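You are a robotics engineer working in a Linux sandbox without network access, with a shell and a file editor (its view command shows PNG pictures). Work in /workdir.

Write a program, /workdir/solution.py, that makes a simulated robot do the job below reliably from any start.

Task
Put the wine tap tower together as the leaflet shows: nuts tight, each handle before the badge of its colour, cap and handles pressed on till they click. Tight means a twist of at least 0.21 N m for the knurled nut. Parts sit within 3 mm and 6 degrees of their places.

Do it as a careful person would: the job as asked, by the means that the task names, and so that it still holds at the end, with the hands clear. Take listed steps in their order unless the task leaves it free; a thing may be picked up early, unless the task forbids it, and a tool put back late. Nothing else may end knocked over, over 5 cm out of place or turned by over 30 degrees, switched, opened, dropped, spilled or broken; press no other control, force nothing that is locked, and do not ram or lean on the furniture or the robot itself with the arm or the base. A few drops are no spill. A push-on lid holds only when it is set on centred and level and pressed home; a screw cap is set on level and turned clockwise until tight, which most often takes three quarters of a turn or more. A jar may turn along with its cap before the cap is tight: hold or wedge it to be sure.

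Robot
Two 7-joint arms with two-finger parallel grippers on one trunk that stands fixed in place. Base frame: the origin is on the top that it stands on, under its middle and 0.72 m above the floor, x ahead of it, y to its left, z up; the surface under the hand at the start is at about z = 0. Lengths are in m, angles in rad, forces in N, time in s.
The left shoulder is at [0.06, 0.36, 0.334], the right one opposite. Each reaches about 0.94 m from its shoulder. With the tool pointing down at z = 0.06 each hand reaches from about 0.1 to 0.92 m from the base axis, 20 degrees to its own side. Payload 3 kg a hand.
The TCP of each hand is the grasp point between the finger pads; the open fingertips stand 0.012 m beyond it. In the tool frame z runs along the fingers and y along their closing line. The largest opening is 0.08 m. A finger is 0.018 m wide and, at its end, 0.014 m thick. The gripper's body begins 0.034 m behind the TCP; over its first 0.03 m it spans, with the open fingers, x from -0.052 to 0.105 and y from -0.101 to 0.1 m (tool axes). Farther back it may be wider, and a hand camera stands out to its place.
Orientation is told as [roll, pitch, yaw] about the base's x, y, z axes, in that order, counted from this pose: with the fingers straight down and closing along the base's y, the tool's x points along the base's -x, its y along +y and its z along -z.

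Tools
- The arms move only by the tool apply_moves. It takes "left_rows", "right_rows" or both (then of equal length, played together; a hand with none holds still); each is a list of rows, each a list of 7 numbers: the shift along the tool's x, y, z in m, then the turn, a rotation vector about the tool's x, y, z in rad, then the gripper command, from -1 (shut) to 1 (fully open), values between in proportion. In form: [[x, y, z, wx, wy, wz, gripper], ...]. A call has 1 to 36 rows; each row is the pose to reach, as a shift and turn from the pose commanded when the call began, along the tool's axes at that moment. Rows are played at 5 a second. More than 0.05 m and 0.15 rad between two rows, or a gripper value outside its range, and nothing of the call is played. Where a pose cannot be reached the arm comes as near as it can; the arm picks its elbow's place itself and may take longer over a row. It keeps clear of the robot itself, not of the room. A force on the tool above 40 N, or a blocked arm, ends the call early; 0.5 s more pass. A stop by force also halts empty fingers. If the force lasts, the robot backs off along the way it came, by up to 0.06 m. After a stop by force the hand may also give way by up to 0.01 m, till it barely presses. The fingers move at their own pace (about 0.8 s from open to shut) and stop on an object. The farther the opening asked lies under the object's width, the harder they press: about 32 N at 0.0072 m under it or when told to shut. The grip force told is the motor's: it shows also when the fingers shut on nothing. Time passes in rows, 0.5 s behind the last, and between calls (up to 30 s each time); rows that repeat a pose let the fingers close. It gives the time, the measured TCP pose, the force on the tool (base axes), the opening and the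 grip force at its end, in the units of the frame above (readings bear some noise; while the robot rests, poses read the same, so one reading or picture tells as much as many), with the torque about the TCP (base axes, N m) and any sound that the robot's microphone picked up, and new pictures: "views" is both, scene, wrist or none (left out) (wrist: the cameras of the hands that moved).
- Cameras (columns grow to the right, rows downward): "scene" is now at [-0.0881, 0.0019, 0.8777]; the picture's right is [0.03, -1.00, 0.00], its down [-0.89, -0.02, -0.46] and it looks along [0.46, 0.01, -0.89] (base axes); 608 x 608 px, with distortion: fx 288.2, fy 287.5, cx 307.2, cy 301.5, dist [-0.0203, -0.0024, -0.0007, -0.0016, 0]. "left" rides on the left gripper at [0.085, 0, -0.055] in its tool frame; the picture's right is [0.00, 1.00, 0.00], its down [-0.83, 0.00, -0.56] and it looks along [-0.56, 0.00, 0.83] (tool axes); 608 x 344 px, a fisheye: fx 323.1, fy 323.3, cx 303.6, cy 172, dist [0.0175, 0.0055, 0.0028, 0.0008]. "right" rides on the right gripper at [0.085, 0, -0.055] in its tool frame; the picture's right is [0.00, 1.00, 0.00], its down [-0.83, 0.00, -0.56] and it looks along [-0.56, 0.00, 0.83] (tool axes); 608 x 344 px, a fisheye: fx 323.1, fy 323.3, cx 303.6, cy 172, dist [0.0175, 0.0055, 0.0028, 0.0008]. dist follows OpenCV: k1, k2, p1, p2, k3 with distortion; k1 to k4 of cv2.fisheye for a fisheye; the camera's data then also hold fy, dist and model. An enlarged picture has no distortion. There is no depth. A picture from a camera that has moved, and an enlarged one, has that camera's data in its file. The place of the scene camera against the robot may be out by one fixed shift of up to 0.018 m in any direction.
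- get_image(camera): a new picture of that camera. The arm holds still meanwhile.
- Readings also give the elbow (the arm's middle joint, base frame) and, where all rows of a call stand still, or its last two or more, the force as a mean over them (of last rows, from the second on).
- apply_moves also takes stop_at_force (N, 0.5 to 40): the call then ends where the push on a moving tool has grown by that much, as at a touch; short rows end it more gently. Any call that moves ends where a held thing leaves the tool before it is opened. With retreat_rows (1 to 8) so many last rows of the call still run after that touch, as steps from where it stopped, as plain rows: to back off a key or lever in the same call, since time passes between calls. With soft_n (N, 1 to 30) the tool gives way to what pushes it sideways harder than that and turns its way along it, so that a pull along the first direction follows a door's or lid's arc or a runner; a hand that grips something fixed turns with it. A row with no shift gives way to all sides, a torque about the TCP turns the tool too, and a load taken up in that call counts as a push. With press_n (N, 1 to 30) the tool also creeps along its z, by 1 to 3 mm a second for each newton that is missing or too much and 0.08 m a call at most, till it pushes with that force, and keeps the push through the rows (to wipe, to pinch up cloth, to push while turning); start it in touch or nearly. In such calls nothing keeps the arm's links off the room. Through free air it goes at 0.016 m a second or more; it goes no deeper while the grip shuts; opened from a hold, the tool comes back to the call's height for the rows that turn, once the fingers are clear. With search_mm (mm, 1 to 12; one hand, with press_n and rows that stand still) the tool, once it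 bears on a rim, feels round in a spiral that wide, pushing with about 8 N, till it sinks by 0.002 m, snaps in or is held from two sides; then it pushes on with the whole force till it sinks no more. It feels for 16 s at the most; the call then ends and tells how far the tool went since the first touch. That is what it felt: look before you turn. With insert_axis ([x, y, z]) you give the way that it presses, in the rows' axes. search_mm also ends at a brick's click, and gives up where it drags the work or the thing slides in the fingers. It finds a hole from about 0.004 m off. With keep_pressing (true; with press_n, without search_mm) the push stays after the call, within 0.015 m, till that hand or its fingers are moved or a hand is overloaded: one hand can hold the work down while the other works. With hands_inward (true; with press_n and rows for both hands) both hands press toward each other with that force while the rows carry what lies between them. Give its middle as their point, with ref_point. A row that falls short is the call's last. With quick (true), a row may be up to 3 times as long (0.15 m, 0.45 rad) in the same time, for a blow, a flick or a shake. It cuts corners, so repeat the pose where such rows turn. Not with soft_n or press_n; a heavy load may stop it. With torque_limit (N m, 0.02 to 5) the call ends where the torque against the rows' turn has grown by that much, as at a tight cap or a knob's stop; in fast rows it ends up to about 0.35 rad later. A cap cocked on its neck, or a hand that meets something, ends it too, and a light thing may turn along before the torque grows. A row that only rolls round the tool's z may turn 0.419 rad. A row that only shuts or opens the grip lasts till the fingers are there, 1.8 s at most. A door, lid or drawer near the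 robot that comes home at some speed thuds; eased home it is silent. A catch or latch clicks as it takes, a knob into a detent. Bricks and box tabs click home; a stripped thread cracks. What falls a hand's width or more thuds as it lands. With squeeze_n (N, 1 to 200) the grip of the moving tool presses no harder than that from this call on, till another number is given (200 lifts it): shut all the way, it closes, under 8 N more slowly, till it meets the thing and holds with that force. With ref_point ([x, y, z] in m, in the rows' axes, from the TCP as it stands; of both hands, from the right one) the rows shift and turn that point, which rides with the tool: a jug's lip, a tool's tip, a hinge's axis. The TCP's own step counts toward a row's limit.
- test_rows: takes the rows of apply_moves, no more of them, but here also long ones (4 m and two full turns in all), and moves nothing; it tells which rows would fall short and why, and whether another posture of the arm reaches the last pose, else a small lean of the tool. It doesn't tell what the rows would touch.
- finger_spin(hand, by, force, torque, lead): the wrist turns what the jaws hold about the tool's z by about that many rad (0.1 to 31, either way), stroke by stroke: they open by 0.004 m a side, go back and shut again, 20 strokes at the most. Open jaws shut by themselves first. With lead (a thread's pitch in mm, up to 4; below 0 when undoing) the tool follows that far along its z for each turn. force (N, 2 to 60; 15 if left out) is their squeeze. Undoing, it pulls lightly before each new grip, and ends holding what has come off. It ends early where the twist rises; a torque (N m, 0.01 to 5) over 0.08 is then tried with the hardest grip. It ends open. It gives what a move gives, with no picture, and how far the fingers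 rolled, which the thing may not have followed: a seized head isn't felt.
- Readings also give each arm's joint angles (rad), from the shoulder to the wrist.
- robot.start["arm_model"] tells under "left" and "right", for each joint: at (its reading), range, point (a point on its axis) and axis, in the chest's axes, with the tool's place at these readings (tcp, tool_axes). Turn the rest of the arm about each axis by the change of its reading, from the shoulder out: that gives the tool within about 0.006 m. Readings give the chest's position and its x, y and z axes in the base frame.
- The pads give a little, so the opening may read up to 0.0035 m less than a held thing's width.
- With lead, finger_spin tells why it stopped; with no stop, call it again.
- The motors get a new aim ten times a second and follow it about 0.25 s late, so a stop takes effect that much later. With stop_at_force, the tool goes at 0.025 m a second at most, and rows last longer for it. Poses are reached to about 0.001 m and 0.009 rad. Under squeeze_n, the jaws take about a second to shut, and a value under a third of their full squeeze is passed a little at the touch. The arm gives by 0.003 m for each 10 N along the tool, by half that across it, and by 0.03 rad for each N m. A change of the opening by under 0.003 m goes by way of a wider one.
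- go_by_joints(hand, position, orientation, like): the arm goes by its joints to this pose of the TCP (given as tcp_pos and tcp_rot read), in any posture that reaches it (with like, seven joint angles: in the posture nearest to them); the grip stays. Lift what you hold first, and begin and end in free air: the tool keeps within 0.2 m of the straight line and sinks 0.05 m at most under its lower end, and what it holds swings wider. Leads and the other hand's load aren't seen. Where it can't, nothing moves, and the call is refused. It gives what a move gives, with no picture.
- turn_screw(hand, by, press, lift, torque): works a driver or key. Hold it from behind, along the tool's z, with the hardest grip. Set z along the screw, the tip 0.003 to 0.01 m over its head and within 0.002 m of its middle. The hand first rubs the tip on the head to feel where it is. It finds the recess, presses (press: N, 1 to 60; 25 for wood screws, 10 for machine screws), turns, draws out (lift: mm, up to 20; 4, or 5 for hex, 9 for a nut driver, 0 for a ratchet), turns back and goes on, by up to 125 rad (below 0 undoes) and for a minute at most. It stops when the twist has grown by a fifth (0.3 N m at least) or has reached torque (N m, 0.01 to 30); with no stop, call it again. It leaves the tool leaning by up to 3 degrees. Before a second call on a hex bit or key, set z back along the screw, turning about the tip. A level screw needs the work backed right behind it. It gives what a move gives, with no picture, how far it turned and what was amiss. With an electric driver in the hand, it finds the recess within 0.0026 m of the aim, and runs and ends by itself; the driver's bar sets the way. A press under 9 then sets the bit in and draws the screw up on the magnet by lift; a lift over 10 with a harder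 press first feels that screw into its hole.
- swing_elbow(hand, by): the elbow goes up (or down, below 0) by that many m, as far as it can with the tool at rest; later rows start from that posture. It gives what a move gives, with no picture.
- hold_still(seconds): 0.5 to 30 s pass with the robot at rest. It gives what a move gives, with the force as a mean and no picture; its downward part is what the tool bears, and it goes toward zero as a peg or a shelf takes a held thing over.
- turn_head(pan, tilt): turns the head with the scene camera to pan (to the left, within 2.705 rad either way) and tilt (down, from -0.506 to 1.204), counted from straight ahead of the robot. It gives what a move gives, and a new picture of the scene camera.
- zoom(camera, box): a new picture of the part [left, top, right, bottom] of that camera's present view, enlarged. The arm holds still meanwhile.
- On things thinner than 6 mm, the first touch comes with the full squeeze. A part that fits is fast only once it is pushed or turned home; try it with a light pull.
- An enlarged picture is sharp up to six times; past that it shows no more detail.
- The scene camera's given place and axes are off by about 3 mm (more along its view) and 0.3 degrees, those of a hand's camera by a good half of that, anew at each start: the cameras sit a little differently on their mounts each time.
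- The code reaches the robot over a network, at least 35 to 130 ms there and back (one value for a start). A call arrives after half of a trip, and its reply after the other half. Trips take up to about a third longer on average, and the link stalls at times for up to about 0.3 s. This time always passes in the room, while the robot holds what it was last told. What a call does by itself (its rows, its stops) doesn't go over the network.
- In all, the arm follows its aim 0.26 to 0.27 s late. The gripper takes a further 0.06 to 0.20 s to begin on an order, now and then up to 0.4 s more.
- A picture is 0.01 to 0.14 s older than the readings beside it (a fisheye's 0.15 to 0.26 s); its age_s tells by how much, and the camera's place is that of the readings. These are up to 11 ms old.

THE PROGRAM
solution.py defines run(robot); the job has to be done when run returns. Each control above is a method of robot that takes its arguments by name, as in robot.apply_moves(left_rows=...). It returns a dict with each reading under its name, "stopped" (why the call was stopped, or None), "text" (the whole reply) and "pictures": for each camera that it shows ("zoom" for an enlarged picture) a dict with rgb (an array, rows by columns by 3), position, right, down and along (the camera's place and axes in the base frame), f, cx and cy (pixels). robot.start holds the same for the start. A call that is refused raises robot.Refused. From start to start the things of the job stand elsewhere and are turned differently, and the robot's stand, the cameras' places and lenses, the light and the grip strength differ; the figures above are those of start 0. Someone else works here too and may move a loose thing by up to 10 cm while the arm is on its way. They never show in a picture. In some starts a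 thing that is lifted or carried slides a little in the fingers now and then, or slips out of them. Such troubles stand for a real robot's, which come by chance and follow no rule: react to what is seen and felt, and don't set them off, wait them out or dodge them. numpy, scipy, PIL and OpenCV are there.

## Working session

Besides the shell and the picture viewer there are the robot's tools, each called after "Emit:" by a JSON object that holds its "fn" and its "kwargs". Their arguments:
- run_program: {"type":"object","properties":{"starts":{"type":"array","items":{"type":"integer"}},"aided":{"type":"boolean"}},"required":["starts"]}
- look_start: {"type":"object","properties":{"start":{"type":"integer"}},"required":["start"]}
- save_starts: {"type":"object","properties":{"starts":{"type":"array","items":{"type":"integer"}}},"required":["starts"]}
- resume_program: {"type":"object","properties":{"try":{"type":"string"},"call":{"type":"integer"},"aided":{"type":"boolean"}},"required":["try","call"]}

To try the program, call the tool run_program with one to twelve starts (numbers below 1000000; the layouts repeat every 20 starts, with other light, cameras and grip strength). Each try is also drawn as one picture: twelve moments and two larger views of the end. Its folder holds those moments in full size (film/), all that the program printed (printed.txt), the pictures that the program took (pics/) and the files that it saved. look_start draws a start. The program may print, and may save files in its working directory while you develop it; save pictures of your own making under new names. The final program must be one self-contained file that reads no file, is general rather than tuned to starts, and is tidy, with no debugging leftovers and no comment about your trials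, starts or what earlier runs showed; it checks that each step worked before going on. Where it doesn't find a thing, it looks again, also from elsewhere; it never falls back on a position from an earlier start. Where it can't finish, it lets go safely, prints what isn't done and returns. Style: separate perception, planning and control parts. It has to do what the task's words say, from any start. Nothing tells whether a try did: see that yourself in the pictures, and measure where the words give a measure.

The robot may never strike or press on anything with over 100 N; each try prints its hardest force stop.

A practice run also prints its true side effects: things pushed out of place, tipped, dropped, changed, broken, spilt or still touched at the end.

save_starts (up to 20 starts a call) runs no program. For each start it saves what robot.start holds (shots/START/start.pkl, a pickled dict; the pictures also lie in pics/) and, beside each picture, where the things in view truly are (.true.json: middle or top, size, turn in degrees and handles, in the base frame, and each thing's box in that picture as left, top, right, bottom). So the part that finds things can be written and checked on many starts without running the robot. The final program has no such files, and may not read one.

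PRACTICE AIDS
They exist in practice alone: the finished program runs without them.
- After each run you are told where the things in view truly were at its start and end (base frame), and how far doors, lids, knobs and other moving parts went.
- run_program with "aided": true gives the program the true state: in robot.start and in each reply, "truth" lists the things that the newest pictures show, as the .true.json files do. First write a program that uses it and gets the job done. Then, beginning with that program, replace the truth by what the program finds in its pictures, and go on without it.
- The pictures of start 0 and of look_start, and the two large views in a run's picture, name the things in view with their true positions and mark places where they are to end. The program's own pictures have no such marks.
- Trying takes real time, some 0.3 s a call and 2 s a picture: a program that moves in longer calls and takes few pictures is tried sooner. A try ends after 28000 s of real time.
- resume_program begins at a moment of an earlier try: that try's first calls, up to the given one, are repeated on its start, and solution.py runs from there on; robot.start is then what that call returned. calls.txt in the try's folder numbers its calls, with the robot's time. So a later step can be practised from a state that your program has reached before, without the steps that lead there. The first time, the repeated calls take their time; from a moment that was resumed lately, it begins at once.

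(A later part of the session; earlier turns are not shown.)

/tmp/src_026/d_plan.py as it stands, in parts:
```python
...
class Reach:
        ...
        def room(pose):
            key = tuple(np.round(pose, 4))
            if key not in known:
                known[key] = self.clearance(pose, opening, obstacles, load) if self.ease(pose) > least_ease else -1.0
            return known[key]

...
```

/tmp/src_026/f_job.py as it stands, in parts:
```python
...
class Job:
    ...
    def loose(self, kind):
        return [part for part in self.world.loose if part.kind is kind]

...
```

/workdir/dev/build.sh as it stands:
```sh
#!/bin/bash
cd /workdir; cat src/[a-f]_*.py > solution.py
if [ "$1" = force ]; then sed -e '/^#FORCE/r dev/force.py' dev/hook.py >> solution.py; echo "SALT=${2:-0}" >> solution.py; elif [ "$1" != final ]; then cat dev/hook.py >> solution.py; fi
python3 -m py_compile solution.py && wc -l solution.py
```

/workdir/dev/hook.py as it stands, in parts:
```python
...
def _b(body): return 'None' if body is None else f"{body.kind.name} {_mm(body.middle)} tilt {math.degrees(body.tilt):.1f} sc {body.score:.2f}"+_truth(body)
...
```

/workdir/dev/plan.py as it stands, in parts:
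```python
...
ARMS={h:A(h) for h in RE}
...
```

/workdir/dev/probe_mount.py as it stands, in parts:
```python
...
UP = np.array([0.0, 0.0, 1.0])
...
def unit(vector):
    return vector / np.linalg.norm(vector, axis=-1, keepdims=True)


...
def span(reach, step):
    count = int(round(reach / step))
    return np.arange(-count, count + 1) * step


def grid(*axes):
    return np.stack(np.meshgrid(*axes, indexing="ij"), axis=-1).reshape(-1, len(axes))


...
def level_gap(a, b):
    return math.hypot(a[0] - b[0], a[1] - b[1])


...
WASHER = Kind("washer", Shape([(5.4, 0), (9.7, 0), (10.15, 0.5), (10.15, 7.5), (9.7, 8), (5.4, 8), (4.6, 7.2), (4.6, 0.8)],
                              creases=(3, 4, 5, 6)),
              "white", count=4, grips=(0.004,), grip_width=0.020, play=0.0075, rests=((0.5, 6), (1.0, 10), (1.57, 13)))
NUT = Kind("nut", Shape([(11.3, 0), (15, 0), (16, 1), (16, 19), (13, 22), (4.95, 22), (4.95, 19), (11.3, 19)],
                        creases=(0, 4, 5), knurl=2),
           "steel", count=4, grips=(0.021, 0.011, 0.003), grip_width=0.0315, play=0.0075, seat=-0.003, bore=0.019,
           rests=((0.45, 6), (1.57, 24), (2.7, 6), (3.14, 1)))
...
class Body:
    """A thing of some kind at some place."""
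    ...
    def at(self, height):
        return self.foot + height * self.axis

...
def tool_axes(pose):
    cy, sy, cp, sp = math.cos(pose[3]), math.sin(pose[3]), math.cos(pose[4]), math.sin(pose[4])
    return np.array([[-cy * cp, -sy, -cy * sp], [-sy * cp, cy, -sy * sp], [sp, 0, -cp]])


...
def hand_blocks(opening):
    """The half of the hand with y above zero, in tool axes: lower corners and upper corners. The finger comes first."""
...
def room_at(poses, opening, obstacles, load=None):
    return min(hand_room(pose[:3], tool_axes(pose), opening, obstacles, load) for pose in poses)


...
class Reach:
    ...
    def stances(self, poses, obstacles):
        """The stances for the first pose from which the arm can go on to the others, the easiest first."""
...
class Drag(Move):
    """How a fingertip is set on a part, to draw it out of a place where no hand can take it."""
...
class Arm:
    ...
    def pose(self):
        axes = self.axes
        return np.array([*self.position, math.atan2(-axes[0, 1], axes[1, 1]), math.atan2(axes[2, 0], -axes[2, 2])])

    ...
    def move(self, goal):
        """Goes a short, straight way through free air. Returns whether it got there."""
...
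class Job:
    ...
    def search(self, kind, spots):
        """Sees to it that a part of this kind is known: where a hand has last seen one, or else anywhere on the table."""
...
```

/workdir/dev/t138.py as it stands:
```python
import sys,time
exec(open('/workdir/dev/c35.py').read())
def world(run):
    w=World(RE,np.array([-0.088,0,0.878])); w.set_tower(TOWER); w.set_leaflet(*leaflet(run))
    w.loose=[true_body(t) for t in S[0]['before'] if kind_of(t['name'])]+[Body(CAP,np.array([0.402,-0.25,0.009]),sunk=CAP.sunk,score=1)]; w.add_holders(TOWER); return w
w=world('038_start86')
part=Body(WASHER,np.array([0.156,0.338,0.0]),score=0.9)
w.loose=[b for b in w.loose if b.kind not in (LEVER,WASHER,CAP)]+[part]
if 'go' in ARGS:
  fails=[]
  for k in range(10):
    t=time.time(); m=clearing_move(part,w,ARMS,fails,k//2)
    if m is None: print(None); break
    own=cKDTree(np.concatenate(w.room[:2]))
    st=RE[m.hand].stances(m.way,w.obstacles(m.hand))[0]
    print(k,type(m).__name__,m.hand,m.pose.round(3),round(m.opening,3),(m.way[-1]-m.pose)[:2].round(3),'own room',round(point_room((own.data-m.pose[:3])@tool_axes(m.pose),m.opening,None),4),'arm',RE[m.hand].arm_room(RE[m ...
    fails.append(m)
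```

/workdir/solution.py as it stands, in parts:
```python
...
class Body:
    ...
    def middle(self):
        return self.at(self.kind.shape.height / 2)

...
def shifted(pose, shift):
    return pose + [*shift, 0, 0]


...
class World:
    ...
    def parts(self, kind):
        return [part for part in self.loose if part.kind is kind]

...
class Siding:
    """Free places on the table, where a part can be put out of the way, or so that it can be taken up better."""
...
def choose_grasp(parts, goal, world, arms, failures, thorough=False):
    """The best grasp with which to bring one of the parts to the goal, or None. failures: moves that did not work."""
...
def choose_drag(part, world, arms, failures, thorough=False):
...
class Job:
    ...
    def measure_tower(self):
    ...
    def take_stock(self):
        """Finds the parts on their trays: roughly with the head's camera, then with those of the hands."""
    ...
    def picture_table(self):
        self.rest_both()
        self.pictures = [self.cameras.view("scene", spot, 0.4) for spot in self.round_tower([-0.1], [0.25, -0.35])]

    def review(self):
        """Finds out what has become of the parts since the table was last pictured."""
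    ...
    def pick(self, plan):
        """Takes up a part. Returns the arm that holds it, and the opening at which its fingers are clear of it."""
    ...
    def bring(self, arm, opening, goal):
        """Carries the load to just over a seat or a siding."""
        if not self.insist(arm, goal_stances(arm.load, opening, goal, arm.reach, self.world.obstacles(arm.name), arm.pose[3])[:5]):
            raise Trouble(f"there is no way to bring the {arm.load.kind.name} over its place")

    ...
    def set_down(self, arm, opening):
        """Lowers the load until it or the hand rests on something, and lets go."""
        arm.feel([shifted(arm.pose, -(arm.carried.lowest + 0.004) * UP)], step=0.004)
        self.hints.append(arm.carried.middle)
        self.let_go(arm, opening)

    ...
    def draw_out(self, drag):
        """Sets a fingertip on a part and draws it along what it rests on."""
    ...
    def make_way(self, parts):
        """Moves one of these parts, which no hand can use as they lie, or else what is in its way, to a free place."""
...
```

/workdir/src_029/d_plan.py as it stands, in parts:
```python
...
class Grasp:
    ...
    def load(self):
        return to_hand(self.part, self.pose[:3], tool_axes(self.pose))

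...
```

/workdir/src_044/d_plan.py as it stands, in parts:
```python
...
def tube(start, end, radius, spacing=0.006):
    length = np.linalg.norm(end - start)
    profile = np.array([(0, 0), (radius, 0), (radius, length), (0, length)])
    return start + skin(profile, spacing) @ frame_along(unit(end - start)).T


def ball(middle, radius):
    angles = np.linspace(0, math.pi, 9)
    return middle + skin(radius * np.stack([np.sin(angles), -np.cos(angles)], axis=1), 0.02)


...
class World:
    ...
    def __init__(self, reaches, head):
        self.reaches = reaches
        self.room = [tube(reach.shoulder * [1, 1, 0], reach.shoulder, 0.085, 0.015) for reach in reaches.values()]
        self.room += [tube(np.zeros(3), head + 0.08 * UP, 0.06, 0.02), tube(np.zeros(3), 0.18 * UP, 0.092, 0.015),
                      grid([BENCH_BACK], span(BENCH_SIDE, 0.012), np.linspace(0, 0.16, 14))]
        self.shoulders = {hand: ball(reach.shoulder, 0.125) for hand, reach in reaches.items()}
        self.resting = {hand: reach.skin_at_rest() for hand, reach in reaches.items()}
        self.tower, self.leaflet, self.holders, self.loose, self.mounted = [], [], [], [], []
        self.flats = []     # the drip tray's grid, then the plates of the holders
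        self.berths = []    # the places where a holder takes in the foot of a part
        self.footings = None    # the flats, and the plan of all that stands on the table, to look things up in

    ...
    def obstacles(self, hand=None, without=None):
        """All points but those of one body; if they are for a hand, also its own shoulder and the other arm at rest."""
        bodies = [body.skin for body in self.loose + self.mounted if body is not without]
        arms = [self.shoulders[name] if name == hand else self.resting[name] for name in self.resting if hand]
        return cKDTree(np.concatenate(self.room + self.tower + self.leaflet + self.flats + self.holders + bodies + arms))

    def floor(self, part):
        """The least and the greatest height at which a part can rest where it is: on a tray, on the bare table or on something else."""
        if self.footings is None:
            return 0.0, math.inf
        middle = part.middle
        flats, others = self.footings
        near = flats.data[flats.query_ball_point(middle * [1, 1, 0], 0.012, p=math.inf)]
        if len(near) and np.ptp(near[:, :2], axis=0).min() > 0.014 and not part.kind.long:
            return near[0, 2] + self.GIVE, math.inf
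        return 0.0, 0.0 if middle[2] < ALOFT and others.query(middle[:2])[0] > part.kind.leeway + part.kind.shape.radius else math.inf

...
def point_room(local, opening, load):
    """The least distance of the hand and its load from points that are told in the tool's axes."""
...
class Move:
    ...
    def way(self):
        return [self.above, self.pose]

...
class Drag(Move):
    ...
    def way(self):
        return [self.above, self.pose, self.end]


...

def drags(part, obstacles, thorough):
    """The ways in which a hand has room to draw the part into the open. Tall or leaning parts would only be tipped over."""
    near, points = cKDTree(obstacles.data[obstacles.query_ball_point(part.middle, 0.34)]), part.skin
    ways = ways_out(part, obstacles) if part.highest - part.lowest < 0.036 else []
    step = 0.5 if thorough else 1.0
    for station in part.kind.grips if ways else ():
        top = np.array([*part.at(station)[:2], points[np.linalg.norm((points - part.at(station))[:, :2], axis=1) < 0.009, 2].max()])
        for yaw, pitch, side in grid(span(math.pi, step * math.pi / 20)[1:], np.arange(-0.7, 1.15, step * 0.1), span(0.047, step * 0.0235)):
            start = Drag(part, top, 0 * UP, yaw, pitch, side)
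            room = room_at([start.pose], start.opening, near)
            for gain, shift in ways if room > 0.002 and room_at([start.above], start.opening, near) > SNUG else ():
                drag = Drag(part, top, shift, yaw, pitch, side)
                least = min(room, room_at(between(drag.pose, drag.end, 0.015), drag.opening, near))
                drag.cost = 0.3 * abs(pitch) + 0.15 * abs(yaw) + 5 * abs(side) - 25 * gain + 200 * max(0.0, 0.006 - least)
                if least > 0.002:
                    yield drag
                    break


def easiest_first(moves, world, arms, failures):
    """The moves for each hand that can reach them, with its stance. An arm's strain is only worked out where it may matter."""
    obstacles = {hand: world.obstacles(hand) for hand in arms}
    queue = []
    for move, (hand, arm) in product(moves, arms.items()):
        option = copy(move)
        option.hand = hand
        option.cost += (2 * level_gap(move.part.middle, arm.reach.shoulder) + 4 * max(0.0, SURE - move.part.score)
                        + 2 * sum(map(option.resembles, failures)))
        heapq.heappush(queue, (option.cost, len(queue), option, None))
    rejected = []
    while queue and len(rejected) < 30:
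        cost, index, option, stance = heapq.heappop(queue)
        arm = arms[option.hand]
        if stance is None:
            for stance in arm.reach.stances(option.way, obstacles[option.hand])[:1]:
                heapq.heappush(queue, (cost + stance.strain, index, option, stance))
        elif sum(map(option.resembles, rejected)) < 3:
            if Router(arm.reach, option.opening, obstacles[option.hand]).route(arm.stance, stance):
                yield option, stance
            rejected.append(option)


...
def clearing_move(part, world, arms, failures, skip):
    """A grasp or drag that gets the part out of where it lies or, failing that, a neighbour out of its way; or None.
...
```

```bash
cd /workdir && export OMP_NUM_THREADS=1 OPENBLAS_NUM_THREADS=1; cat > dev/t138d.py <<'E'
exec(open('/workdir/dev/t138.py').read())
import pickle
out=pickle.load(open('/workdir/runs/045_start138/probe.pkl','rb'))
ax=np.linspace([0.06,0.36,0],[0.06,0.36,0.334],168)
def gaps(p):
    low,high=hand_blocks(0.08); L=(ax-p[:3])@tool_axes(p); L[:,1]=abs(L[:,1])
    d=np.linalg.norm(np.maximum(np.maximum(low[:,None]-L,L-high[:,None]),0),axis=2)
    return d.min(1),ax[d.argmin(1),2]
for poses,t in out:
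    m=re.search(r'\(row (\d+): ([^;]*);(?: short by ([0-9.]+) m)?',t)
    if not m: print(poses[-1].round(2),t[:60]); continue
    i=int(m[1])-1; p=poses[i].copy(); p[0]+=min(float(m[3] or 0),0.008); d,z=gaps(p)
    print(p.round(3),i,m[2][-14:],m[3],'finger %.3f body %.3f cam %.3f@%.2f back %.3f'%(d[:3].min(),d[3:5].min(),d[6],z[6],d[5]))
E
timeout 200 python3 dev/t138d.py
```

```text
[ 0.187  0.29   0.023 -1.     0.7  ] 18 e robot's body 0.003 finger 0.114 body 0.131 cam 0.088@0.13 back 0.182
[ 0.2    0.338  0.023 -1.     0.7  ] 15 e robot's body 0.004 finger 0.095 body 0.097 cam 0.097@0.13 back 0.166
[ 0.227  0.38   0.023 -1.     0.7  ] 8 e robot's body 0.003 finger 0.114 body 0.089 cam 0.136@0.13 back 0.179
[ 0.167  0.29   0.023 -1.     0.9  ] 23 e robot's body 0.003 finger 0.102 body 0.127 cam 0.088@0.14 back 0.169
[ 0.199  0.338  0.023 -1.     0.9  ] 16 e robot's body 0.007 finger 0.094 body 0.104 cam 0.106@0.14 back 0.166
[ 0.221  0.38   0.023 -1.     0.9  ] 10 e robot's body 0.005 finger 0.108 body 0.090 cam 0.135@0.14 back 0.174
[ 0.189  0.29   0.023 -0.7    0.7  ] 18 e robot's body 0.005 finger 0.130 body 0.147 cam 0.087@0.13 back 0.191
[ 0.202  0.338  0.023 -0.7    0.7  ] 15 e robot's body 0.006 finger 0.110 body 0.126 cam 0.088@0.13 back 0.179
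[ 0.199  0.38   0.023 -0.7    0.7  ] 15 e robot's body 0.003 finger 0.094 body 0.097 cam 0.096@0.13 back 0.165
[ 0.165  0.29   0.023 -0.7    0.9  ] 24 e robot's body 0.005 finger 0.113 body 0.136 cam 0.089@0.14 back 0.174
[ 0.185  0.338  0.023 -0.7    0.9  ] 19 e robot's body 0.005 finger 0.095 body 0.120 cam 0.088@0.14 back 0.165
[ 0.198  0.38   0.023 -0.7    0.9  ] 16 e robot's body 0.006 finger 0.092 body 0.103 cam 0.105@0.14 back 0.165
[ 0.189  0.29   0.023 -0.35   0.7  ] 18 e robot's body 0.005 finger 0.132 body 0.148 cam 0.088@0.13 back 0.193
[ 0.204  0.338  0.023 -0.35   0.7  ] 14 e robot's body 0.004 finger 0.129 body 0.146 cam 0.086@0.13 back 0.190
[ 0.201  0.38   0.023 -0.35   0.7  ] 15 e robot's body 0.005 finger 0.112 body 0.129 cam 0.085@0.13 back 0.179
[ 0.166  0.29   0.023 -0.35   0.9  ] 24 e robot's body 0.006 finger 0.109 body 0.134 cam 0.088@0.14 back 0.172
[ 0.183  0.338  0.023 -0.35   0.9  ] 19 e robot's body 0.003 finger 0.110 body 0.134 cam 0.087@0.14 back 0.172
[ 0.183  0.38   0.023 -0.35   0.9  ] 19 e robot's body 0.003 finger 0.094 body 0.119 cam 0.085@0.14 back 0.163
[0.188 0.29  0.023 0.    0.7  ] 18 e robot's body 0.004 finger 0.115 body 0.131 cam 0.089@0.13 back 0.183
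[0.203 0.338 0.023 0.    0.7  ] 14 e robot's body 0.003 finger 0.130 body 0.146 cam 0.085@0.13 back 0.190
[0.241 0.38  0.03  0.    0.7  ] 3 m is stretched 0.001 finger 0.168 body 0.184 cam 0.123@0.13 back 0.228
[0.167 0.29  0.023 0.    0.9  ] 23 e robot's body 0.003 finger 0.093 body 0.118 cam 0.089@0.14 back 0.164
[0.183 0.338 0.023 0.    0.9  ] 20 e robot's body 0.007 finger 0.109 body 0.134 cam 0.087@0.14 back 0.172
[0.241 0.38  0.03  0.    0.9  ] 3 m is stretched 0.001 finger 0.167 body 0.192 cam 0.145@0.14 back 0.230
[0.183 0.29  0.023 0.35  0.7  ] 20 e robot's body 0.007 finger 0.094 body 0.095 cam 0.098@0.13 back 0.165
[0.242 0.338 0.03  0.35  0.7  ] 3 m is stretched 0.002 finger 0.152 body 0.167 cam 0.125@0.13 back 0.220
[0.241 0.38  0.03  0.033 0.7  ] 2 m is stretched 0.001 finger 0.169 body 0.185 cam 0.124@0.13 back 0.229
[0.182 0.29  0.023 0.35  0.9  ] 20 e robot's body 0.006 finger 0.093 body 0.101 cam 0.107@0.14 back 0.165
[0.241 0.338 0.03  0.35  0.9  ] 3 m is stretched 0.001 finger 0.150 body 0.173 cam 0.143@0.14 back 0.220
[0.242 0.38  0.03  0.033 0.833] 2 m is stretched 0.002 finger 0.170 body 0.191 cam 0.139@0.14 back 0.231
[0.24  0.29  0.03  1.333 0.033] 2 e robot's body 0.0 finger 0.126 body 0.085 cam 0.198@0.12 back 0.172
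[0.24  0.338 0.03  1.333 0.033] 2 e robot's body 0.0 finger 0.115 body 0.074 cam 0.170@0.12 back 0.169
[0.242 0.38  0.03  0.367 0.367] 1 m is stretched 0.002 finger 0.164 body 0.164 cam 0.094@0.11 back 0.220
[ 0.24   0.29   0.03   1.333 -0.067] 2 e robot's body 0.0 finger 0.126 body 0.085 cam 0.201@0.07 back 0.172
[ 0.24   0.338  0.03   1.333 -0.067] 2 e robot's body 0.0 finger 0.114 body 0.074 cam 0.172@0.07 back 0.167
[0.24  0.38  0.03  0.367 0.317] 1 e robot's body 0.0 finger 0.163 body 0.159 cam 0.088@0.10 back 0.217
[0.24  0.29  0.03  1.667 0.033] 2 e robot's body 0.0 finger 0.130 body 0.083 cam 0.219@0.12 back 0.156
[0.24  0.338 0.03  1.667 0.033] 2 e robot's body 0.0 finger 0.114 body 0.071 cam 0.192@0.12 back 0.158
[0.242 0.38  0.03  0.533 0.367] 1 m is stretched 0.002 finger 0.156 body 0.154 cam 0.098@0.11 back 0.215
[ 0.24   0.29   0.03   1.667 -0.067] 2 e robot's body 0.0 finger 0.131 body 0.088 cam 0.223@0.07 back 0.157
[ 0.24   0.338  0.03   1.667 -0.067] 2 e robot's body 0.0 finger 0.115 body 0.072 cam 0.195@0.07 back 0.158
[0.243 0.38  0.03  0.533 0.317] 1 m is stretched 0.003 finger 0.157 body 0.152 cam 0.096@0.10 back 0.215
```

```bash
cd /workdir && export OMP_NUM_THREADS=1 OPENBLAS_NUM_THREADS=1; sed -n 1,28p src/d_plan.py; python3 - <<'E'
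f='src/d_plan.py'
s=open(f).read()
def sub(a,b):
    global s
    assert s.count(a)==1,a
    s=s.replace(a,b)
sub("""        self.shoulders = {hand: ball(""","""        self.bases = np.concatenate([reach.shoulder * [1, 1, 0] + tube(0 * UP, height * UP, radius, 0.01)
                                     for reach in reaches.values() for height, radius in ((0.04, 0.075), (0.2, 0.07))])
        self.shoulders = {hand: ball(""")
sub("""    def floor(self, part):
""","""    def permits(self, move):
        \"\"\"Whether the hand stays as far from the bases of the arms as the robot keeps it.\"\"\"
        return all(point_room((self.bases - pose[:3]) @ tool_axes(pose), move.opening, None) > 0.02 for pose in move.way)

    def floor(self, part):
""")
sub("""def drags(part, obstacles, thorough):
""","""def tops(part, obstacles, thorough):
    \"\"\"Points of a part on which a fingertip can bear; if the search is thorough, also toward the free edge of a flat one.\"\"\"
    points, places = part.skin, [part.at(station) for station in part.kind.grips]
    if thorough and abs(part.axis[2]) > 0.99:
        away = unit((part.middle - obstacles.data[obstacles.query(part.middle + 0.05 * UP)[1]]) * [1, 1, 0] + 1e-9)
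        places = [part.middle + distance * away for distance in (0.0, 0.005, 0.009)]
    return [np.array([*place[:2], points[np.linalg.norm((points - place)[:, :2], axis=1) < 0.009, 2].max()]) for place in places]


def drags(part, obstacles, thorough):
""")
sub("""    near, points = cKDTree(obstacles.data[obstacles.query_ball_point(part.middle, 0.34)]), part.skin
""","""    near = cKDTree(obstacles.data[obstacles.query_ball_point(part.middle, 0.34)])
""")
sub("""    for station in part.kind.grips if ways else ():
        top = np.array([*part.at(station)[:2], points[np.linalg.norm((points - part.at(station))[:, :2], axis=1) < 0.009, 2].max()])
""","""    for top in tops(part, obstacles, thorough) if ways else ():
        off_axis = 0.0 if abs(part.axis[2]) < 0.99 else level_gap(top, part.middle)
""")
sub("""+ 5 * abs(side) - 25 * gain""","""+ 5 * abs(side) + 60 * off_axis - 25 * gain""")
sub("""    for move, (hand, arm) in product(moves, arms.items()):""","""    for move, (hand, arm) in product(filter(world.permits, moves), arms.items()):""")
open(f,'w').write(s)
E
head -12 dev/plan.py | cut -c1-200; cat > dev/t138e.py <<'E'
exec(open('/workdir/dev/t138.py').read())
import pickle
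out=pickle.load(open('/workdir/runs/045_start138/probe.pkl','rb'))
R=[]
for poses,t in out:
    m=re.search(r'\(row (\d+): ([^;]*);(?: short by ([0-9.]+) m)?',t)
    i=int(m[1])-1
    if i<5: continue
    R.append([point_room((w.bases-p[:3])@tool_axes(p),0.08,None) for p in (poses[i]+[float(m[3]),0,0,0,0],)])
print(np.round(np.array(R).T*1000,1))
for place,kind in (((0.156,0.338),WASHER),((0.165,0.36),WASHER),((0.14,0.30),WASHER),((0.10,0.27),WASHER),((0.16,0.41),WASHER),((0.16,-0.34),NUT)):
  w.loose.remove(part); part=Body(kind,np.array([*place,0.0]),score=0.9); w.loose.append(part)
  fails=[]
  for k in range(3 if place[0]==0.156 else 1):
    t=time.time(); m=clearing_move(part,w,ARMS,fails,k//2)
    if m is None: print(place,None,f'{time.time()-t:.0f}s'); break
    print(place,k,type(m).__name__,m.part is part,m.hand,m.pose.round(3),round(m.opening,3),(m.way[-1]-m.pose)[:2].round(3),round(m.cost,2),f'{time.time()-t:.0f}s',flush=True)
    fails.append(m)
E
timeout 280 python3 dev/t138e.py
```

```text
# ======================================================================================
# Planning
# ======================================================================================

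def tube(start, end, radius, spacing=0.006):
    length = np.linalg.norm(end - start)
    profile = np.array([(0, 0), (radius, 0), (radius, length), (0, length)])
    return start + skin(profile, spacing) @ frame_along(unit(end - start)).T


def ball(middle, radius):
    angles = np.linspace(0, math.pi, 9)
    return middle + skin(radius * np.stack([np.sin(angles), -np.cos(angles)], axis=1), 0.02)


def block(origin, axes, low, high, spacing=0.006):
    lines = [np.linspace(a, b, math.ceil((b - a) / spacing) + 1) for a, b in zip(low, high)]
    return origin + grid(*lines) @ axes.T


def fence(origin, axes, low, high, height):
    """The upper edge of a rim round a rectangle."""
    points = block(np.zeros(3), np.eye(3), (*low, height), (*high, height), 0.004)
    return origin + points[(np.isclose(points[:, :2], low) | np.isclose(points[:, :2], high)).any(axis=1)] @ axes.T


SNUG, AMPLE = 0.0008, 0.04              # the least room that will do, and the most that is measured
BENCH_SIDE, BENCH_BACK = 0.605, 0.72    # the arms keep within these, as a wall may stand beside the bench and a ledge behind it
"""offline: feasibility of recovery grasps on the drop samples"""
exec(open('/workdir/dev/fall.py').read())
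from multiprocessing import Pool
S=samples(); R=pickle.load(open('/workdir/dev/fe.pkl','rb'))
def kind_of(n):
    for k,v in (('lever',LEVER),('washer',WASHER),('nut',NUT)):
        if k in n: return v
    return HANDLES[n.split()[0]] if 'handle' in n else None
def true_body(t,seen=()):
    k=kind_of(t['name']); c=np.array(t['centre']); a=math.radians(t['tilt']); h=math.radians(t['yaw']-90)
    b=Body(k,c-UP*k.shape.height/2,score=1)
    if t['tilt']<4: b.sunk=k.sunk; return b
[[18.6 20.2 19.2 18.8 19.1 20.5 17.5 18.1 18.9 19.7 18.3 17.8 17.9 16.9 15.4 19.6 17.7 16.7 19.4 16.3 18.9 18.1 19.  17.9]]
(0.156, 0.338) None 9s
(0.165, 0.36) 0 Drag True left [0.195 0.332 0.023 0.628 0.7  ] 0.057 [0.025 0.   ] 1.12 12s
(0.14, 0.3) 0 Drag True left [ 0.172  0.299  0.023 -1.335  0.9  ] 0.033 [-0.  -0.1] 0.64 14s
(0.1, 0.27) 0 Drag True left [ 0.153  0.274  0.022 -1.257  0.95 ] 0.08 [ 0.   -0.05] 1.16 10s
(0.16, 0.41) 0 Drag True left [0.162 0.457 0.023 0.    0.8  ] 0.08 [0.035 0.035] 0.07 3s
(0.16, -0.34) 0 Drag True left [ 0.182 -0.292  0.037 -0.314  0.6  ] 0.08 [0.  0.1] 1.59 17s
```

```bash
cd /workdir && export OMP_NUM_THREADS=1 OPENBLAS_NUM_THREADS=1; cat > dev/t138f.py <<'E'
exec(open('/workdir/dev/t138.py').read())
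ob=w.obstacles(without=part)
groups=dict(mount=w.room[0],tower=np.concatenate(w.tower),hold=np.concatenate(w.holders+w.flats),none=np.array([[9,9,9.]]))
T={k:cKDTree(v) for k,v in groups.items()}
O={h:w.obstacles(h) for h in RE}
for top in tops(part,ob,True):
    print(top.round(4), round(level_gap(top,RE['left'].shoulder),4))
    L=[]
    for yaw,pitch,side in grid(span(math.pi,math.pi/40)[1:],np.arange(0.5,1.15,0.05),span(0.047,0.01175)):
        d=Drag(part,top,0*UP,yaw,pitch,side)
        r=point_room((w.bases-d.pose[:3])@tool_axes(d.pose),d.opening,None)
        if r>0.017 and room_at([d.pose],d.opening,T['none'])>0.002: L.append((r,side,d))
    L.sort(key=lambda x:-x[0]); print(len(L))
    for r,side,d in L[:14]:
        print('  ',round(r,4),round(side,3),d.pose.round(3),{k:round(float(room_at([d.pose],d.opening,t)),4) for k,t in T.items()},[h for h in RE if RE[h].stances([d.pose],O[h])],[h for h in RE if RE[h].stances([d.pose],T['none'])])
E
timeout 280 python3 dev/t138f.py
```

```text
[0.156 0.338 0.008] 0.0986
0
[0.1603 0.3355 0.008 ] 0.1034
6
   0.0178 0.047 [ 0.161  0.288  0.022 -0.079  0.95 ] {'mount': 0.0032, 'tower': 0.0032, 'hold': 0.0008, 'none': 0.0032} ['left'] ['left', 'right']
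   0.0176 0.047 [0.165 0.289 0.022 0.    0.95 ] {'mount': 0.0032, 'tower': 0.0032, 'hold': 0.0, 'none': 0.0032} ['left'] ['left', 'right']
   0.0175 -0.047 [ 0.182  0.377  0.022 -0.393  0.95 ] {'mount': 0.0032, 'tower': 0.0032, 'hold': 0.0, 'none': 0.0032} ['left', 'right'] ['left', 'right']
   0.0175 0.047 [ 0.157  0.288  0.022 -0.157  0.95 ] {'mount': 0.0032, 'tower': 0.0032, 'hold': 0.0023, 'none': 0.0032} [] ['left', 'right']
   0.0172 0.047 [0.169 0.289 0.022 0.079 0.95 ] {'mount': 0.0032, 'tower': 0.0032, 'hold': 0.0, 'none': 0.0032} ['left'] ['left', 'right']
   0.0172 0.035 [0.168 0.301 0.022 0.079 0.95 ] {'mount': 0.0032, 'tower': 0.0032, 'hold': 0.0, 'none': 0.0032} ['left'] ['left', 'right']
[0.1638 0.3335 0.008 ] 0.1072
167
   0.0216 0.047 [ 0.165  0.286  0.022 -0.079  0.95 ] {'mount': 0.0032, 'tower': 0.0032, 'hold': 0.0, 'none': 0.0032} ['left'] ['left', 'right']
   0.0214 -0.047 [ 0.186  0.375  0.022 -0.393  0.95 ] {'mount': 0.0032, 'tower': 0.0032, 'hold': 0.0, 'none': 0.0032} ['left'] ['left', 'right']
   0.0212 0.047 [ 0.161  0.286  0.022 -0.157  0.95 ] {'mount': 0.0032, 'tower': 0.0032, 'hold': 0.0011, 'none': 0.0032} [] ['left', 'right']
   0.0211 0.047 [0.168 0.287 0.022 0.    0.95 ] {'mount': 0.0032, 'tower': 0.0032, 'hold': 0.0, 'none': 0.0032} ['left'] ['left', 'right']
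   0.0209 -0.047 [ 0.189  0.373  0.022 -0.471  0.95 ] {'mount': 0.0032, 'tower': 0.0032, 'hold': 0.0, 'none': 0.0032} ['left'] ['left', 'right']
   0.0209 0.035 [0.168 0.298 0.022 0.    0.95 ] {'mount': 0.0032, 'tower': 0.0032, 'hold': 0.0, 'none': 0.0032} ['left'] ['left', 'right']
   0.0207 0.047 [0.172 0.287 0.022 0.079 0.95 ] {'mount': 0.0032, 'tower': 0.0032, 'hold': 0.0, 'none': 0.0032} ['left'] ['left', 'right']
   0.0207 0.035 [0.171 0.299 0.022 0.079 0.95 ] {'mount': 0.0032, 'tower': 0.0032, 'hold': 0.0, 'none': 0.0032} ['left'] ['left', 'right']
   0.0205 -0.047 [ 0.192  0.371  0.022 -0.55   0.95 ] {'mount': 0.0032, 'tower': 0.0032, 'hold': 0.0, 'none': 0.0032} ['left'] ['left', 'right']
   0.0205 -0.035 [ 0.186  0.361  0.022 -0.55   0.95 ] {'mount': 0.0032, 'tower': 0.0032, 'hold': 0.0, 'none': 0.0032} [] ['left', 'right']
   0.0204 0.047 [0.168 0.287 0.023 0.    0.9  ] {'mount': 0.0067, 'tower': 0.0067, 'hold': 0.0013, 'none': 0.0067} ['left'] ['left', 'right']
   0.0203 -0.047 [ 0.208  0.351  0.022 -1.1    0.95 ] {'mount': 0.0032, 'tower': 0.0032, 'hold': 0.0, 'none': 0.0032} [] ['left', 'right']
   0.0203 0.047 [0.176 0.288 0.022 0.157 0.95 ] {'mount': 0.0032, 'tower': 0.0032, 'hold': 0.0, 'none': 0.0032} ['left'] ['left', 'right']
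   0.0203 0.035 [0.174 0.299 0.022 0.157 0.95 ] {'mount': 0.0032, 'tower': 0.0032, 'hold': 0.0, 'none': 0.0032} ['left', 'right'] ['left', 'right']
```

```bash
cd /workdir && bash dev/build.sh && cat >> solution.py <<'E'
def _run(robot):
    job=Job(robot); job.measure_tower(); job.take_stock(); job.picture_table()
    w=job.world
    siding=Siding(w,np.array([0.3,0.3,0])); siding.places=[np.array([0.165,0.2,0.0]),np.array([0.17,0.17,0.0])]
    g=choose_grasp(w.parts(WASHER),siding,w,job.arms,[])
    arm,opening=job.pick(g); job.bring(arm,opening,siding); job.set_down(arm,opening)
    job.review()
    near=lambda:min(w.parts(WASHER),key=lambda p:p.middle[0])
    part=near(); target=Body(WASHER,np.array([0.14,0.30,0.0]),score=0.9)
    w.loose.remove(part); w.loose.append(target)
    d=choose_drag(target,w,job.arms,[],thorough=True)
    d.end=d.pose; d.pose=shifted(d.pose,(part.middle-target.middle)*[1,1,0]); d.above=shifted(d.pose,0.005*UP)
    job.draw_out(d); job.failures=[]; job.stubborn=[]
    for k in range(4):
        job.review(); part=near(); print('WASHER',_b(part))
        if part.middle[1]<0.26: break
        try: job.make_way([part])
        except Trouble as t: print('  ',t)
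E
cp solution.py dev/probe_drag.py
```

```text
2566 solution.py
```

Emit:
{"fn": "resume_program", "kwargs": {"try": "044_start138", "call": 3, "aided": true}}

```text
start 138: the program ran to its end; ended at 6 s after 0 calls; force stops 0; side effects: none; picture: runs/046_start138/film.png
truly, at the start (base frame, m): brass lever middle [0.344, 0.448, 0.038], turned -90.0 degrees; nylon washer middle [0.3, 0.416, 0.012], turned -81.0 degrees; brass lever middle [0.344, 0.396, 0.038], turned -90.0 degrees; nylon washer middle [0.3, 0.363, 0.012], turned -92.0 degrees; brass lever middle [0.344, 0.344, 0.038], turned -90.0 degrees; nylon washer middle [0.264, 0.344, 0.02], turned -90.0 degrees; brass lever middle [0.344, 0.292, 0.038], turned -90.0 degrees; nylon washer middle [0.308, 0.304, 0.012], turned -76.0 degrees; knurled nut middle [0.242, -0.189, 0.019], turned -87.0 degrees; green handle middle [0.324, -0.296, 0.048], turned -90.0 degrees; knurled nut middle [0.268, -0.241, 0.019], turned -88.0 degrees; yellow handle middle [0.324, -0.192, 0.048], turned -90.0 degrees; knurled nut middle [0.244, -0.296, 0.019], turned -90.0 degrees; pink handle middle [0.324, -0.348, 0.048], turned -90.0 degrees; knurled nut middle [0.27, -0.355, 0.019], turned -66.0 degrees; red handle middle [0.324, -0.244, 0.048], turned -90.0 degrees
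truly, at the end (base frame, m): brass lever middle [0.344, 0.448, 0.038], turned -90.0 degrees; nylon washer middle [0.3, 0.416, 0.012], turned -81.0 degrees; brass lever middle [0.344, 0.396, 0.038], turned -90.0 degrees; nylon washer middle [0.3, 0.363, 0.012], turned -92.0 degrees; brass lever middle [0.344, 0.344, 0.038], turned -90.0 degrees; nylon washer middle [0.264, 0.344, 0.02], turned -90.0 degrees; brass lever middle [0.344, 0.292, 0.038], turned -90.0 degrees; nylon washer middle [0.308, 0.304, 0.012], turned -76.0 degrees; knurled nut middle [0.242, -0.189, 0.019], turned -87.0 degrees; green handle middle [0.324, -0.296, 0.048], turned -90.0 degrees; knurled nut middle [0.268, -0.241, 0.019], turned -88.0 degrees; yellow handle middle [0.324, -0.192, 0.048], turned -90.0 degrees; knurled nut middle [0.244, -0.296, 0.019], turned -90.0 degrees; pink handle middle [0.324, -0.348, 0.048], turned -90.0 degrees; knurled nut middle [0.27, -0.355, 0.019], turned -66.0 degrees; red handle middle [0.324, -0.244, 0.048], turned -90.0 degrees
```

```bash
cd /workdir && cp final_044.py solution.py; grep -v '^\s*$' runs/046_start138/printed.txt | tail -48 | cut -c1-220
```

```text
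Traceback (most recent call last):
  File "solution.py", line 2562, in run
    try: _run(robot)
  File "solution.py", line 2568, in _run
    job=Job(robot); job.measure_tower(); job.take_stock(); job.picture_table()
  File "solution.py", line 1874, in __init__
    self.cameras = Cameras(self.link, self.arms)
  File "solution.py", line 912, in __init__
    self.note(name, link.robot.start["pictures"][name])
KeyError: 'left'
[   0    0.0] END cpu 1
```

```bash
cd /workdir && sed -i "s/^    job=Job(robot); job.measure_tower/    for c in ('scene','left','right'): robot.start['pictures'].update(robot.get_image(camera=c)['pictures'])\n&/" dev/probe_drag.py && cp dev/probe_drag.py solution.py
```

```text
(no output)
```

Emit:
{"fn": "resume_program", "kwargs": {"try": "044_start138", "call": 0, "aided": true}}

```text
refused: call: 1 to 754 in that try
```

```bash
cd /workdir && cp final_044.py solution.py; grep -v '^\s*$' runs/047_start138/printed.txt | tail -48 | cut -c1-220
```

```text
grep: runs/047_start138/printed.txt: No such file or directory
```

```bash
cd /workdir && cp dev/probe_drag.py solution.py
```

```text
(no output)
```

Emit:
{"fn": "resume_program", "kwargs": {"try": "044_start138", "call": 3, "aided": true}}

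```text
start 138: the program ran to its end; ended at 190 s after 115 calls; force stops 0; side effects: none; picture: runs/047_start138/film.png
truly, at the start (base frame, m): brass lever middle [0.344, 0.448, 0.038], turned -90.0 degrees; nylon washer middle [0.3, 0.416, 0.012], turned -81.0 degrees; brass lever middle [0.344, 0.396, 0.038], turned -90.0 degrees; nylon washer middle [0.3, 0.363, 0.012], turned -92.0 degrees; brass lever middle [0.344, 0.344, 0.038], turned -90.0 degrees; nylon washer middle [0.264, 0.344, 0.02], turned -90.0 degrees; brass lever middle [0.344, 0.292, 0.038], turned -90.0 degrees; nylon washer middle [0.308, 0.304, 0.012], turned -76.0 degrees; knurled nut middle [0.242, -0.189, 0.019], turned -87.0 degrees; green handle middle [0.324, -0.296, 0.048], turned -90.0 degrees; knurled nut middle [0.268, -0.241, 0.019], turned -88.0 degrees; yellow handle middle [0.324, -0.192, 0.048], turned -90.0 degrees; knurled nut middle [0.244, -0.296, 0.019], turned -90.0 degrees; pink handle middle [0.324, -0.348, 0.048], turned -90.0 degrees; knurled nut middle [0.27, -0.355, 0.019], turned -66.0 degrees; red handle middle [0.324, -0.244, 0.048], turned -90.0 degrees
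truly, at the end (base frame, m): brass lever middle [0.344, 0.448, 0.038], turned -90.0 degrees; nylon washer middle [0.3, 0.416, 0.012], turned -81.0 degrees; brass lever middle [0.344, 0.396, 0.038], turned -90.0 degrees; nylon washer middle [0.3, 0.363, 0.012], turned -92.0 degrees; brass lever middle [0.344, 0.344, 0.038], turned -90.0 degrees; nylon washer middle [0.165, 0.2, 0.004], turned -90.0 degrees; brass lever middle [0.344, 0.292, 0.038], turned -90.0 degrees; nylon washer middle [0.308, 0.304, 0.012], turned -76.0 degrees; knurled nut middle [0.242, -0.189, 0.019], turned -87.0 degrees; green handle middle [0.324, -0.296, 0.048], turned -90.0 degrees; knurled nut middle [0.268, -0.241, 0.019], turned -88.0 degrees; yellow handle middle [0.324, -0.192, 0.048], turned -90.0 degrees; knurled nut middle [0.244, -0.296, 0.019], turned -90.0 degrees; pink handle middle [0.324, -0.348, 0.048], turned -90.0 degrees; knurled nut middle [0.27, -0.355, 0.019], turned -66.0 degrees; red handle middle [0.324, -0.244, 0.048], turned -90.0 degrees
```

```bash
cd /workdir && cp final_044.py solution.py; grep -v '^\s*$' $(ls -d runs/04*_start138 | tail -1)/printed.txt | tail -48 | cut -c1-220
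```

```text
[   3    6.8] leaflet [540.0, 400.0, 0.0] 0.05 2s
[  21   29.6] calib [1.8, -0.6, -2.5, -1.2, -0.7, 10.4] [334.4, 181.6, 204.0]
[  40   53.1] calib [-0.1, -2.5, 0.3, 3.5, -2.5, 4.7] [334.7, -82.5, 204.0]
[  52   70.3] leaflet [520.0, 388.0, 0.0] 0.03 1s
[  52   70.3] tower [[334.4, 181.6, 204.0], [334.3, 93.5, 204.0], [334.3, 5.5, 204.0], [334.7, -82.5, 204.0]] [434.6, 49.7, 232.0] ['green', 'yellow', 'pink', 'red']
[  56   75.1] survey [([306.3, 370.2], 0.17), ([326.2, -273.6], 0.17)]
[  71   97.8]     + cap [402.8, -251.4, 28.6] tilt 0.0 sc 1.06
[  71   97.8]     + lever [344.2, 342.4, 35.8] tilt 0.0 sc 0.93 | err [0.2, -1.6, -2.2] ttilt 0
[  71   97.8]     + lever [343.4, 291.1, 37.9] tilt 0.0 sc 0.91 | err [-0.6, -0.9, -0.1] ttilt 0
[  71   97.8]     + lever [346.1, 447.0, 36.4] tilt 0.0 sc 0.91 | err [2.1, -1.0, -1.6] ttilt 0
[  71   97.8]     + lever [345.2, 394.2, 39.5] tilt 0.0 sc 0.89 | err [1.2, -1.8, 1.5] ttilt 0
[  71   97.8]     + washer [300.6, 362.0, 12.5] tilt 0.0 sc 1.07 | err [0.6, -1.0, 0.5] ttilt 0
[  71   97.8]     + washer [301.4, 415.0, 12.2] tilt 0.0 sc 1.06 | err [1.4, -1.0, 0.2] ttilt 0
[  71   97.8]     + washer [308.2, 303.0, 12.5] tilt 0.0 sc 1.06 | err [0.2, -1.0, 0.5] ttilt 0
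[  71   97.8]     + washer [264.8, 343.7, 20.6] tilt 0.0 sc 1.05 | err [0.8, -0.3, 0.6] ttilt 0
[  71   97.8]     + nut [270.0, -355.8, 18.0] tilt 0.0 sc 0.97 | err [0.0, -0.8, -1.0] ttilt 0
[  71   97.8]     + nut [244.1, -296.7, 17.7] tilt 0.0 sc 0.96 | err [0.1, -0.7, -1.3] ttilt 0
[  71   97.8]     + nut [268.5, -242.1, 18.2] tilt 0.0 sc 0.95 | err [0.5, -1.1, -0.8] ttilt 0
[  71   97.8]     + nut [243.1, -189.7, 16.8] tilt 0.0 sc 0.91 | err [1.1, -0.7, -2.2] ttilt 0
[  71   97.8]     + green handle [324.3, -296.7, 47.6] tilt 0.0 sc 0.93 | err [0.3, -0.7, -0.4] ttilt 0
[  71   97.8]     + yellow handle [325.3, -192.6, 46.0] tilt 0.0 sc 1.03 | err [1.3, -0.6, -2.0] ttilt 0
[  71   97.8]     + pink handle [323.9, -348.8, 47.2] tilt 0.0 sc 1.04 | err [-0.1, -0.8, -0.8] ttilt 0
[  71   97.8]     + red handle [324.7, -244.9, 46.6] tilt 0.0 sc 1.01 | err [0.7, -0.9, -1.4] ttilt 0
[  71   97.8]     missing [] 15s
[  74  115.2] choose Siding washer right [0.265 0.344 0.031 0.    0.2  ] st 0.004 lean 0.20 skew 0.00 cr 0.0 above cost 1.62 2.2s
[  81  126.3]   again washer [264.7, 343.6, 20.0] tilt 0.0 sc 0.89 | err [0.7, -0.4, 0.0] ttilt 0 moved [-0.1, -0.2, -0.6]
[  86  135.3]    barred right [0.165 0.165 0.33  0.    0.2  ] [-0.22 -0.08  1.51  2.07  0.3   1.15  1.15] from [ 0.265  0.343  0.33  -0.007  0.197] [ 0.9   0.75  0.57  1.07 -0.18  1.46  1.38]
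[  90  143.9]   feel True tcp [165.1, 200.3, 15.5] foot [165.2, 200.3, 1.0] F [-0.7, -0.5, 0.6] w 0.0191
[  98  152.1] survey [([165.2, 200.3], 0.08), ([266.9, 345.7], 0.07)]
[ 110  165.6]    fallen ['washer'] 3s ['washer [166.1, 199.7, 3.1] tilt 0.0 sc 0.86 | err [1.1, -0.3, -0.9] ttilt 0']
[ 110  165.6]    fallen ['washer'] 2s []
[ 110  165.6]     + washer [166.1, 199.7, 3.1] tilt 0.0 sc 0.86 | err [1.1, -0.3, -0.9] ttilt 0
[ 110  165.6]     missing [] 9s
[ 110  165.6] drag thorough washer left [ 0.172  0.299  0.023 -1.335  0.9  ] op 0.033 by [-0.0, -100.0] cost 0.55 13.6s
[ 111  189.8]    reach_any left False 0 0.0s []
Traceback (most recent call last):
  File "solution.py", line 2562, in run
    try: _run(robot)
  File "solution.py", line 2580, in _run
    job.draw_out(d); job.failures=[]; job.stubborn=[]
  File "solution.py", line 2241, in draw_out
    self.go(arm, *drag.way)
<run_path>.Trouble: there is no free way for the left hand
[ 111  189.8] END cpu 57
```

```bash
cd /workdir && sed -i "s/siding.places=\[np.array(\[0.165,0.2,0.0\]),np.array(\[0.17,0.17,0.0\])\]/siding.places=[np.array([0.14,0.205,0.0])]/" dev/probe_drag.py && cp dev/probe_drag.py solution.py
```

```text
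(no output)
```

Emit:
{"fn": "resume_program", "kwargs": {"try": "044_start138", "call": 3, "aided": true}}

```text
start 138: the program ran to its end; ended at 253 s after 166 calls; force stops 1, the hardest at 40 N; side effects: none; picture: runs/048_start138/film.png
truly, at the start (base frame, m): brass lever middle [0.344, 0.448, 0.038], turned -90.0 degrees; nylon washer middle [0.3, 0.416, 0.012], turned -81.0 degrees; brass lever middle [0.344, 0.396, 0.038], turned -90.0 degrees; nylon washer middle [0.3, 0.363, 0.012], turned -92.0 degrees; brass lever middle [0.344, 0.344, 0.038], turned -90.0 degrees; nylon washer middle [0.264, 0.344, 0.02], turned -90.0 degrees; brass lever middle [0.344, 0.292, 0.038], turned -90.0 degrees; nylon washer middle [0.308, 0.304, 0.012], turned -76.0 degrees; knurled nut middle [0.242, -0.189, 0.019], turned -87.0 degrees; green handle middle [0.324, -0.296, 0.048], turned -90.0 degrees; knurled nut middle [0.268, -0.241, 0.019], turned -88.0 degrees; yellow handle middle [0.324, -0.192, 0.048], turned -90.0 degrees; knurled nut middle [0.244, -0.296, 0.019], turned -90.0 degrees; pink handle middle [0.324, -0.348, 0.048], turned -90.0 degrees; knurled nut middle [0.27, -0.355, 0.019], turned -66.0 degrees; red handle middle [0.324, -0.244, 0.048], turned -90.0 degrees
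truly, at the end (base frame, m): brass lever middle [0.344, 0.448, 0.038], turned -90.0 degrees; nylon washer middle [0.3, 0.416, 0.012], turned -81.0 degrees; brass lever middle [0.344, 0.396, 0.038], turned -90.0 degrees; nylon washer middle [0.3, 0.363, 0.012], turned -92.0 degrees; brass lever middle [0.344, 0.344, 0.038], turned -90.0 degrees; nylon washer middle [0.138, 0.236, 0.004], turned -102.0 degrees; brass lever middle [0.344, 0.292, 0.038], turned -90.0 degrees; nylon washer middle [0.308, 0.304, 0.012], turned -76.0 degrees; knurled nut middle [0.242, -0.189, 0.019], turned -87.0 degrees; green handle middle [0.324, -0.296, 0.048], turned -90.0 degrees; knurled nut middle [0.268, -0.241, 0.019], turned -88.0 degrees; yellow handle middle [0.324, -0.192, 0.048], turned -90.0 degrees; knurled nut middle [0.244, -0.296, 0.019], turned -90.0 degrees; pink handle middle [0.324, -0.348, 0.048], turned -90.0 degrees; knurled nut middle [0.27, -0.355, 0.019], turned -66.0 degrees; red handle middle [0.324, -0.244, 0.048], turned -90.0 degrees
```

```bash
cd /workdir && cp final_044.py solution.py; grep -v '^\s*$' $(ls -d runs/04*_start138 | tail -1)/printed.txt | tail -n +25 | cut -c1-220
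```

```text
[  74  115.5] choose Siding washer right [0.265 0.344 0.032 0.    0.2  ] st 0.004 lean 0.20 skew 0.00 cr 0.0 above cost 1.60 2.1s
[  81  125.2]   again washer [264.4, 343.5, 20.4] tilt 0.0 sc 0.89 | err [0.4, -0.5, 0.4] ttilt 0 moved [-0.4, -0.7, -1.1]
[  90  143.5]   feel True tcp [139.9, 204.7, 14.8] foot [139.8, 204.7, 0.5] F [0.3, 0.9, 1.2] w 0.0189
[  98  152.7] survey [([139.8, 204.7], 0.08), ([267.0, 345.7], 0.07), ([239.7, -430.7], 0.08)]
[  98  152.7]    reach_any left False 3 0.0s [0.19  0.275 0.323 0.    0.47 ]
[ 101  156.5]    reach_any left False 3 0.0s [0.134 0.205 0.333 0.    0.301]
[ 118  175.4]    fallen ['washer'] 3s ['washer [140.5, 205.0, 5.7] tilt 0.0 sc 0.94 | err [1.5, -0.0, 1.7] ttilt 0']
[ 118  175.4]    fallen ['washer'] 2s []
[ 118  175.4]    fallen ['washer'] 1s []
[ 118  175.4]     + washer [140.5, 205.0, 5.7] tilt 0.0 sc 0.94 | err [1.5, -0.0, 1.7] ttilt 0
[ 118  175.4]     missing [] 12s
[ 118  175.4] drag thorough washer left [ 0.172  0.299  0.023 -1.335  0.9  ] op 0.033 by [-0.0, -100.0] cost 0.54 14.0s
[ 130  216.6]   feel True tcp [172.7, 203.9, 22.4] foot None F [0.0, -1.0, 0.8] w 0.0329
[ 131  219.1]    > stopped in row 10 (left hand): the force on the tool passed its limit at 40 N (the readings are from after the stop); the commanded pose is now the measured one
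[ 131  219.1]   wiped [0.4, -61.4, 0.4] [-0.1, -0.5, 0.4]
[ 138  227.5] survey [([139.9, 248.0], 0.12), ([139.8, 365.0], 0.11), ([140.0, 307.5], 0.08)]
[ 138  227.5]    reach_any left False 3 0.0s [0.191 0.318 0.323 0.    0.47 ]
[ 163  253.2]    fallen ['washer'] 5s ['washer [139.4, 236.0, 6.0] tilt 0.0 sc 1.01 | err [1.4, 0.0, 2.0] ttilt 0']
[ 163  253.2]    fallen ['washer'] 5s ['washer [137.8, 236.9, 5.8] tilt 0.0 sc 0.97 | err [-0.2, 0.9, 1.8] ttilt 0']
[ 163  253.2]    fallen ['washer'] 5s ['washer [138.8, 236.3, 6.0] tilt 0.0 sc 0.93 | err [0.8, 0.3, 2.0] ttilt 0']
[ 163  253.2]     + washer [139.4, 236.0, 6.0] tilt 0.0 sc 1.01 | err [1.4, 0.0, 2.0] ttilt 0
[ 163  253.2]     missing [] 23s
WASHER washer [139.4, 236.0, 6.0] tilt 0.0 sc 1.01 | err [1.4, 0.0, 2.0] ttilt 0
[ 163  253.2] END cpu 84
```

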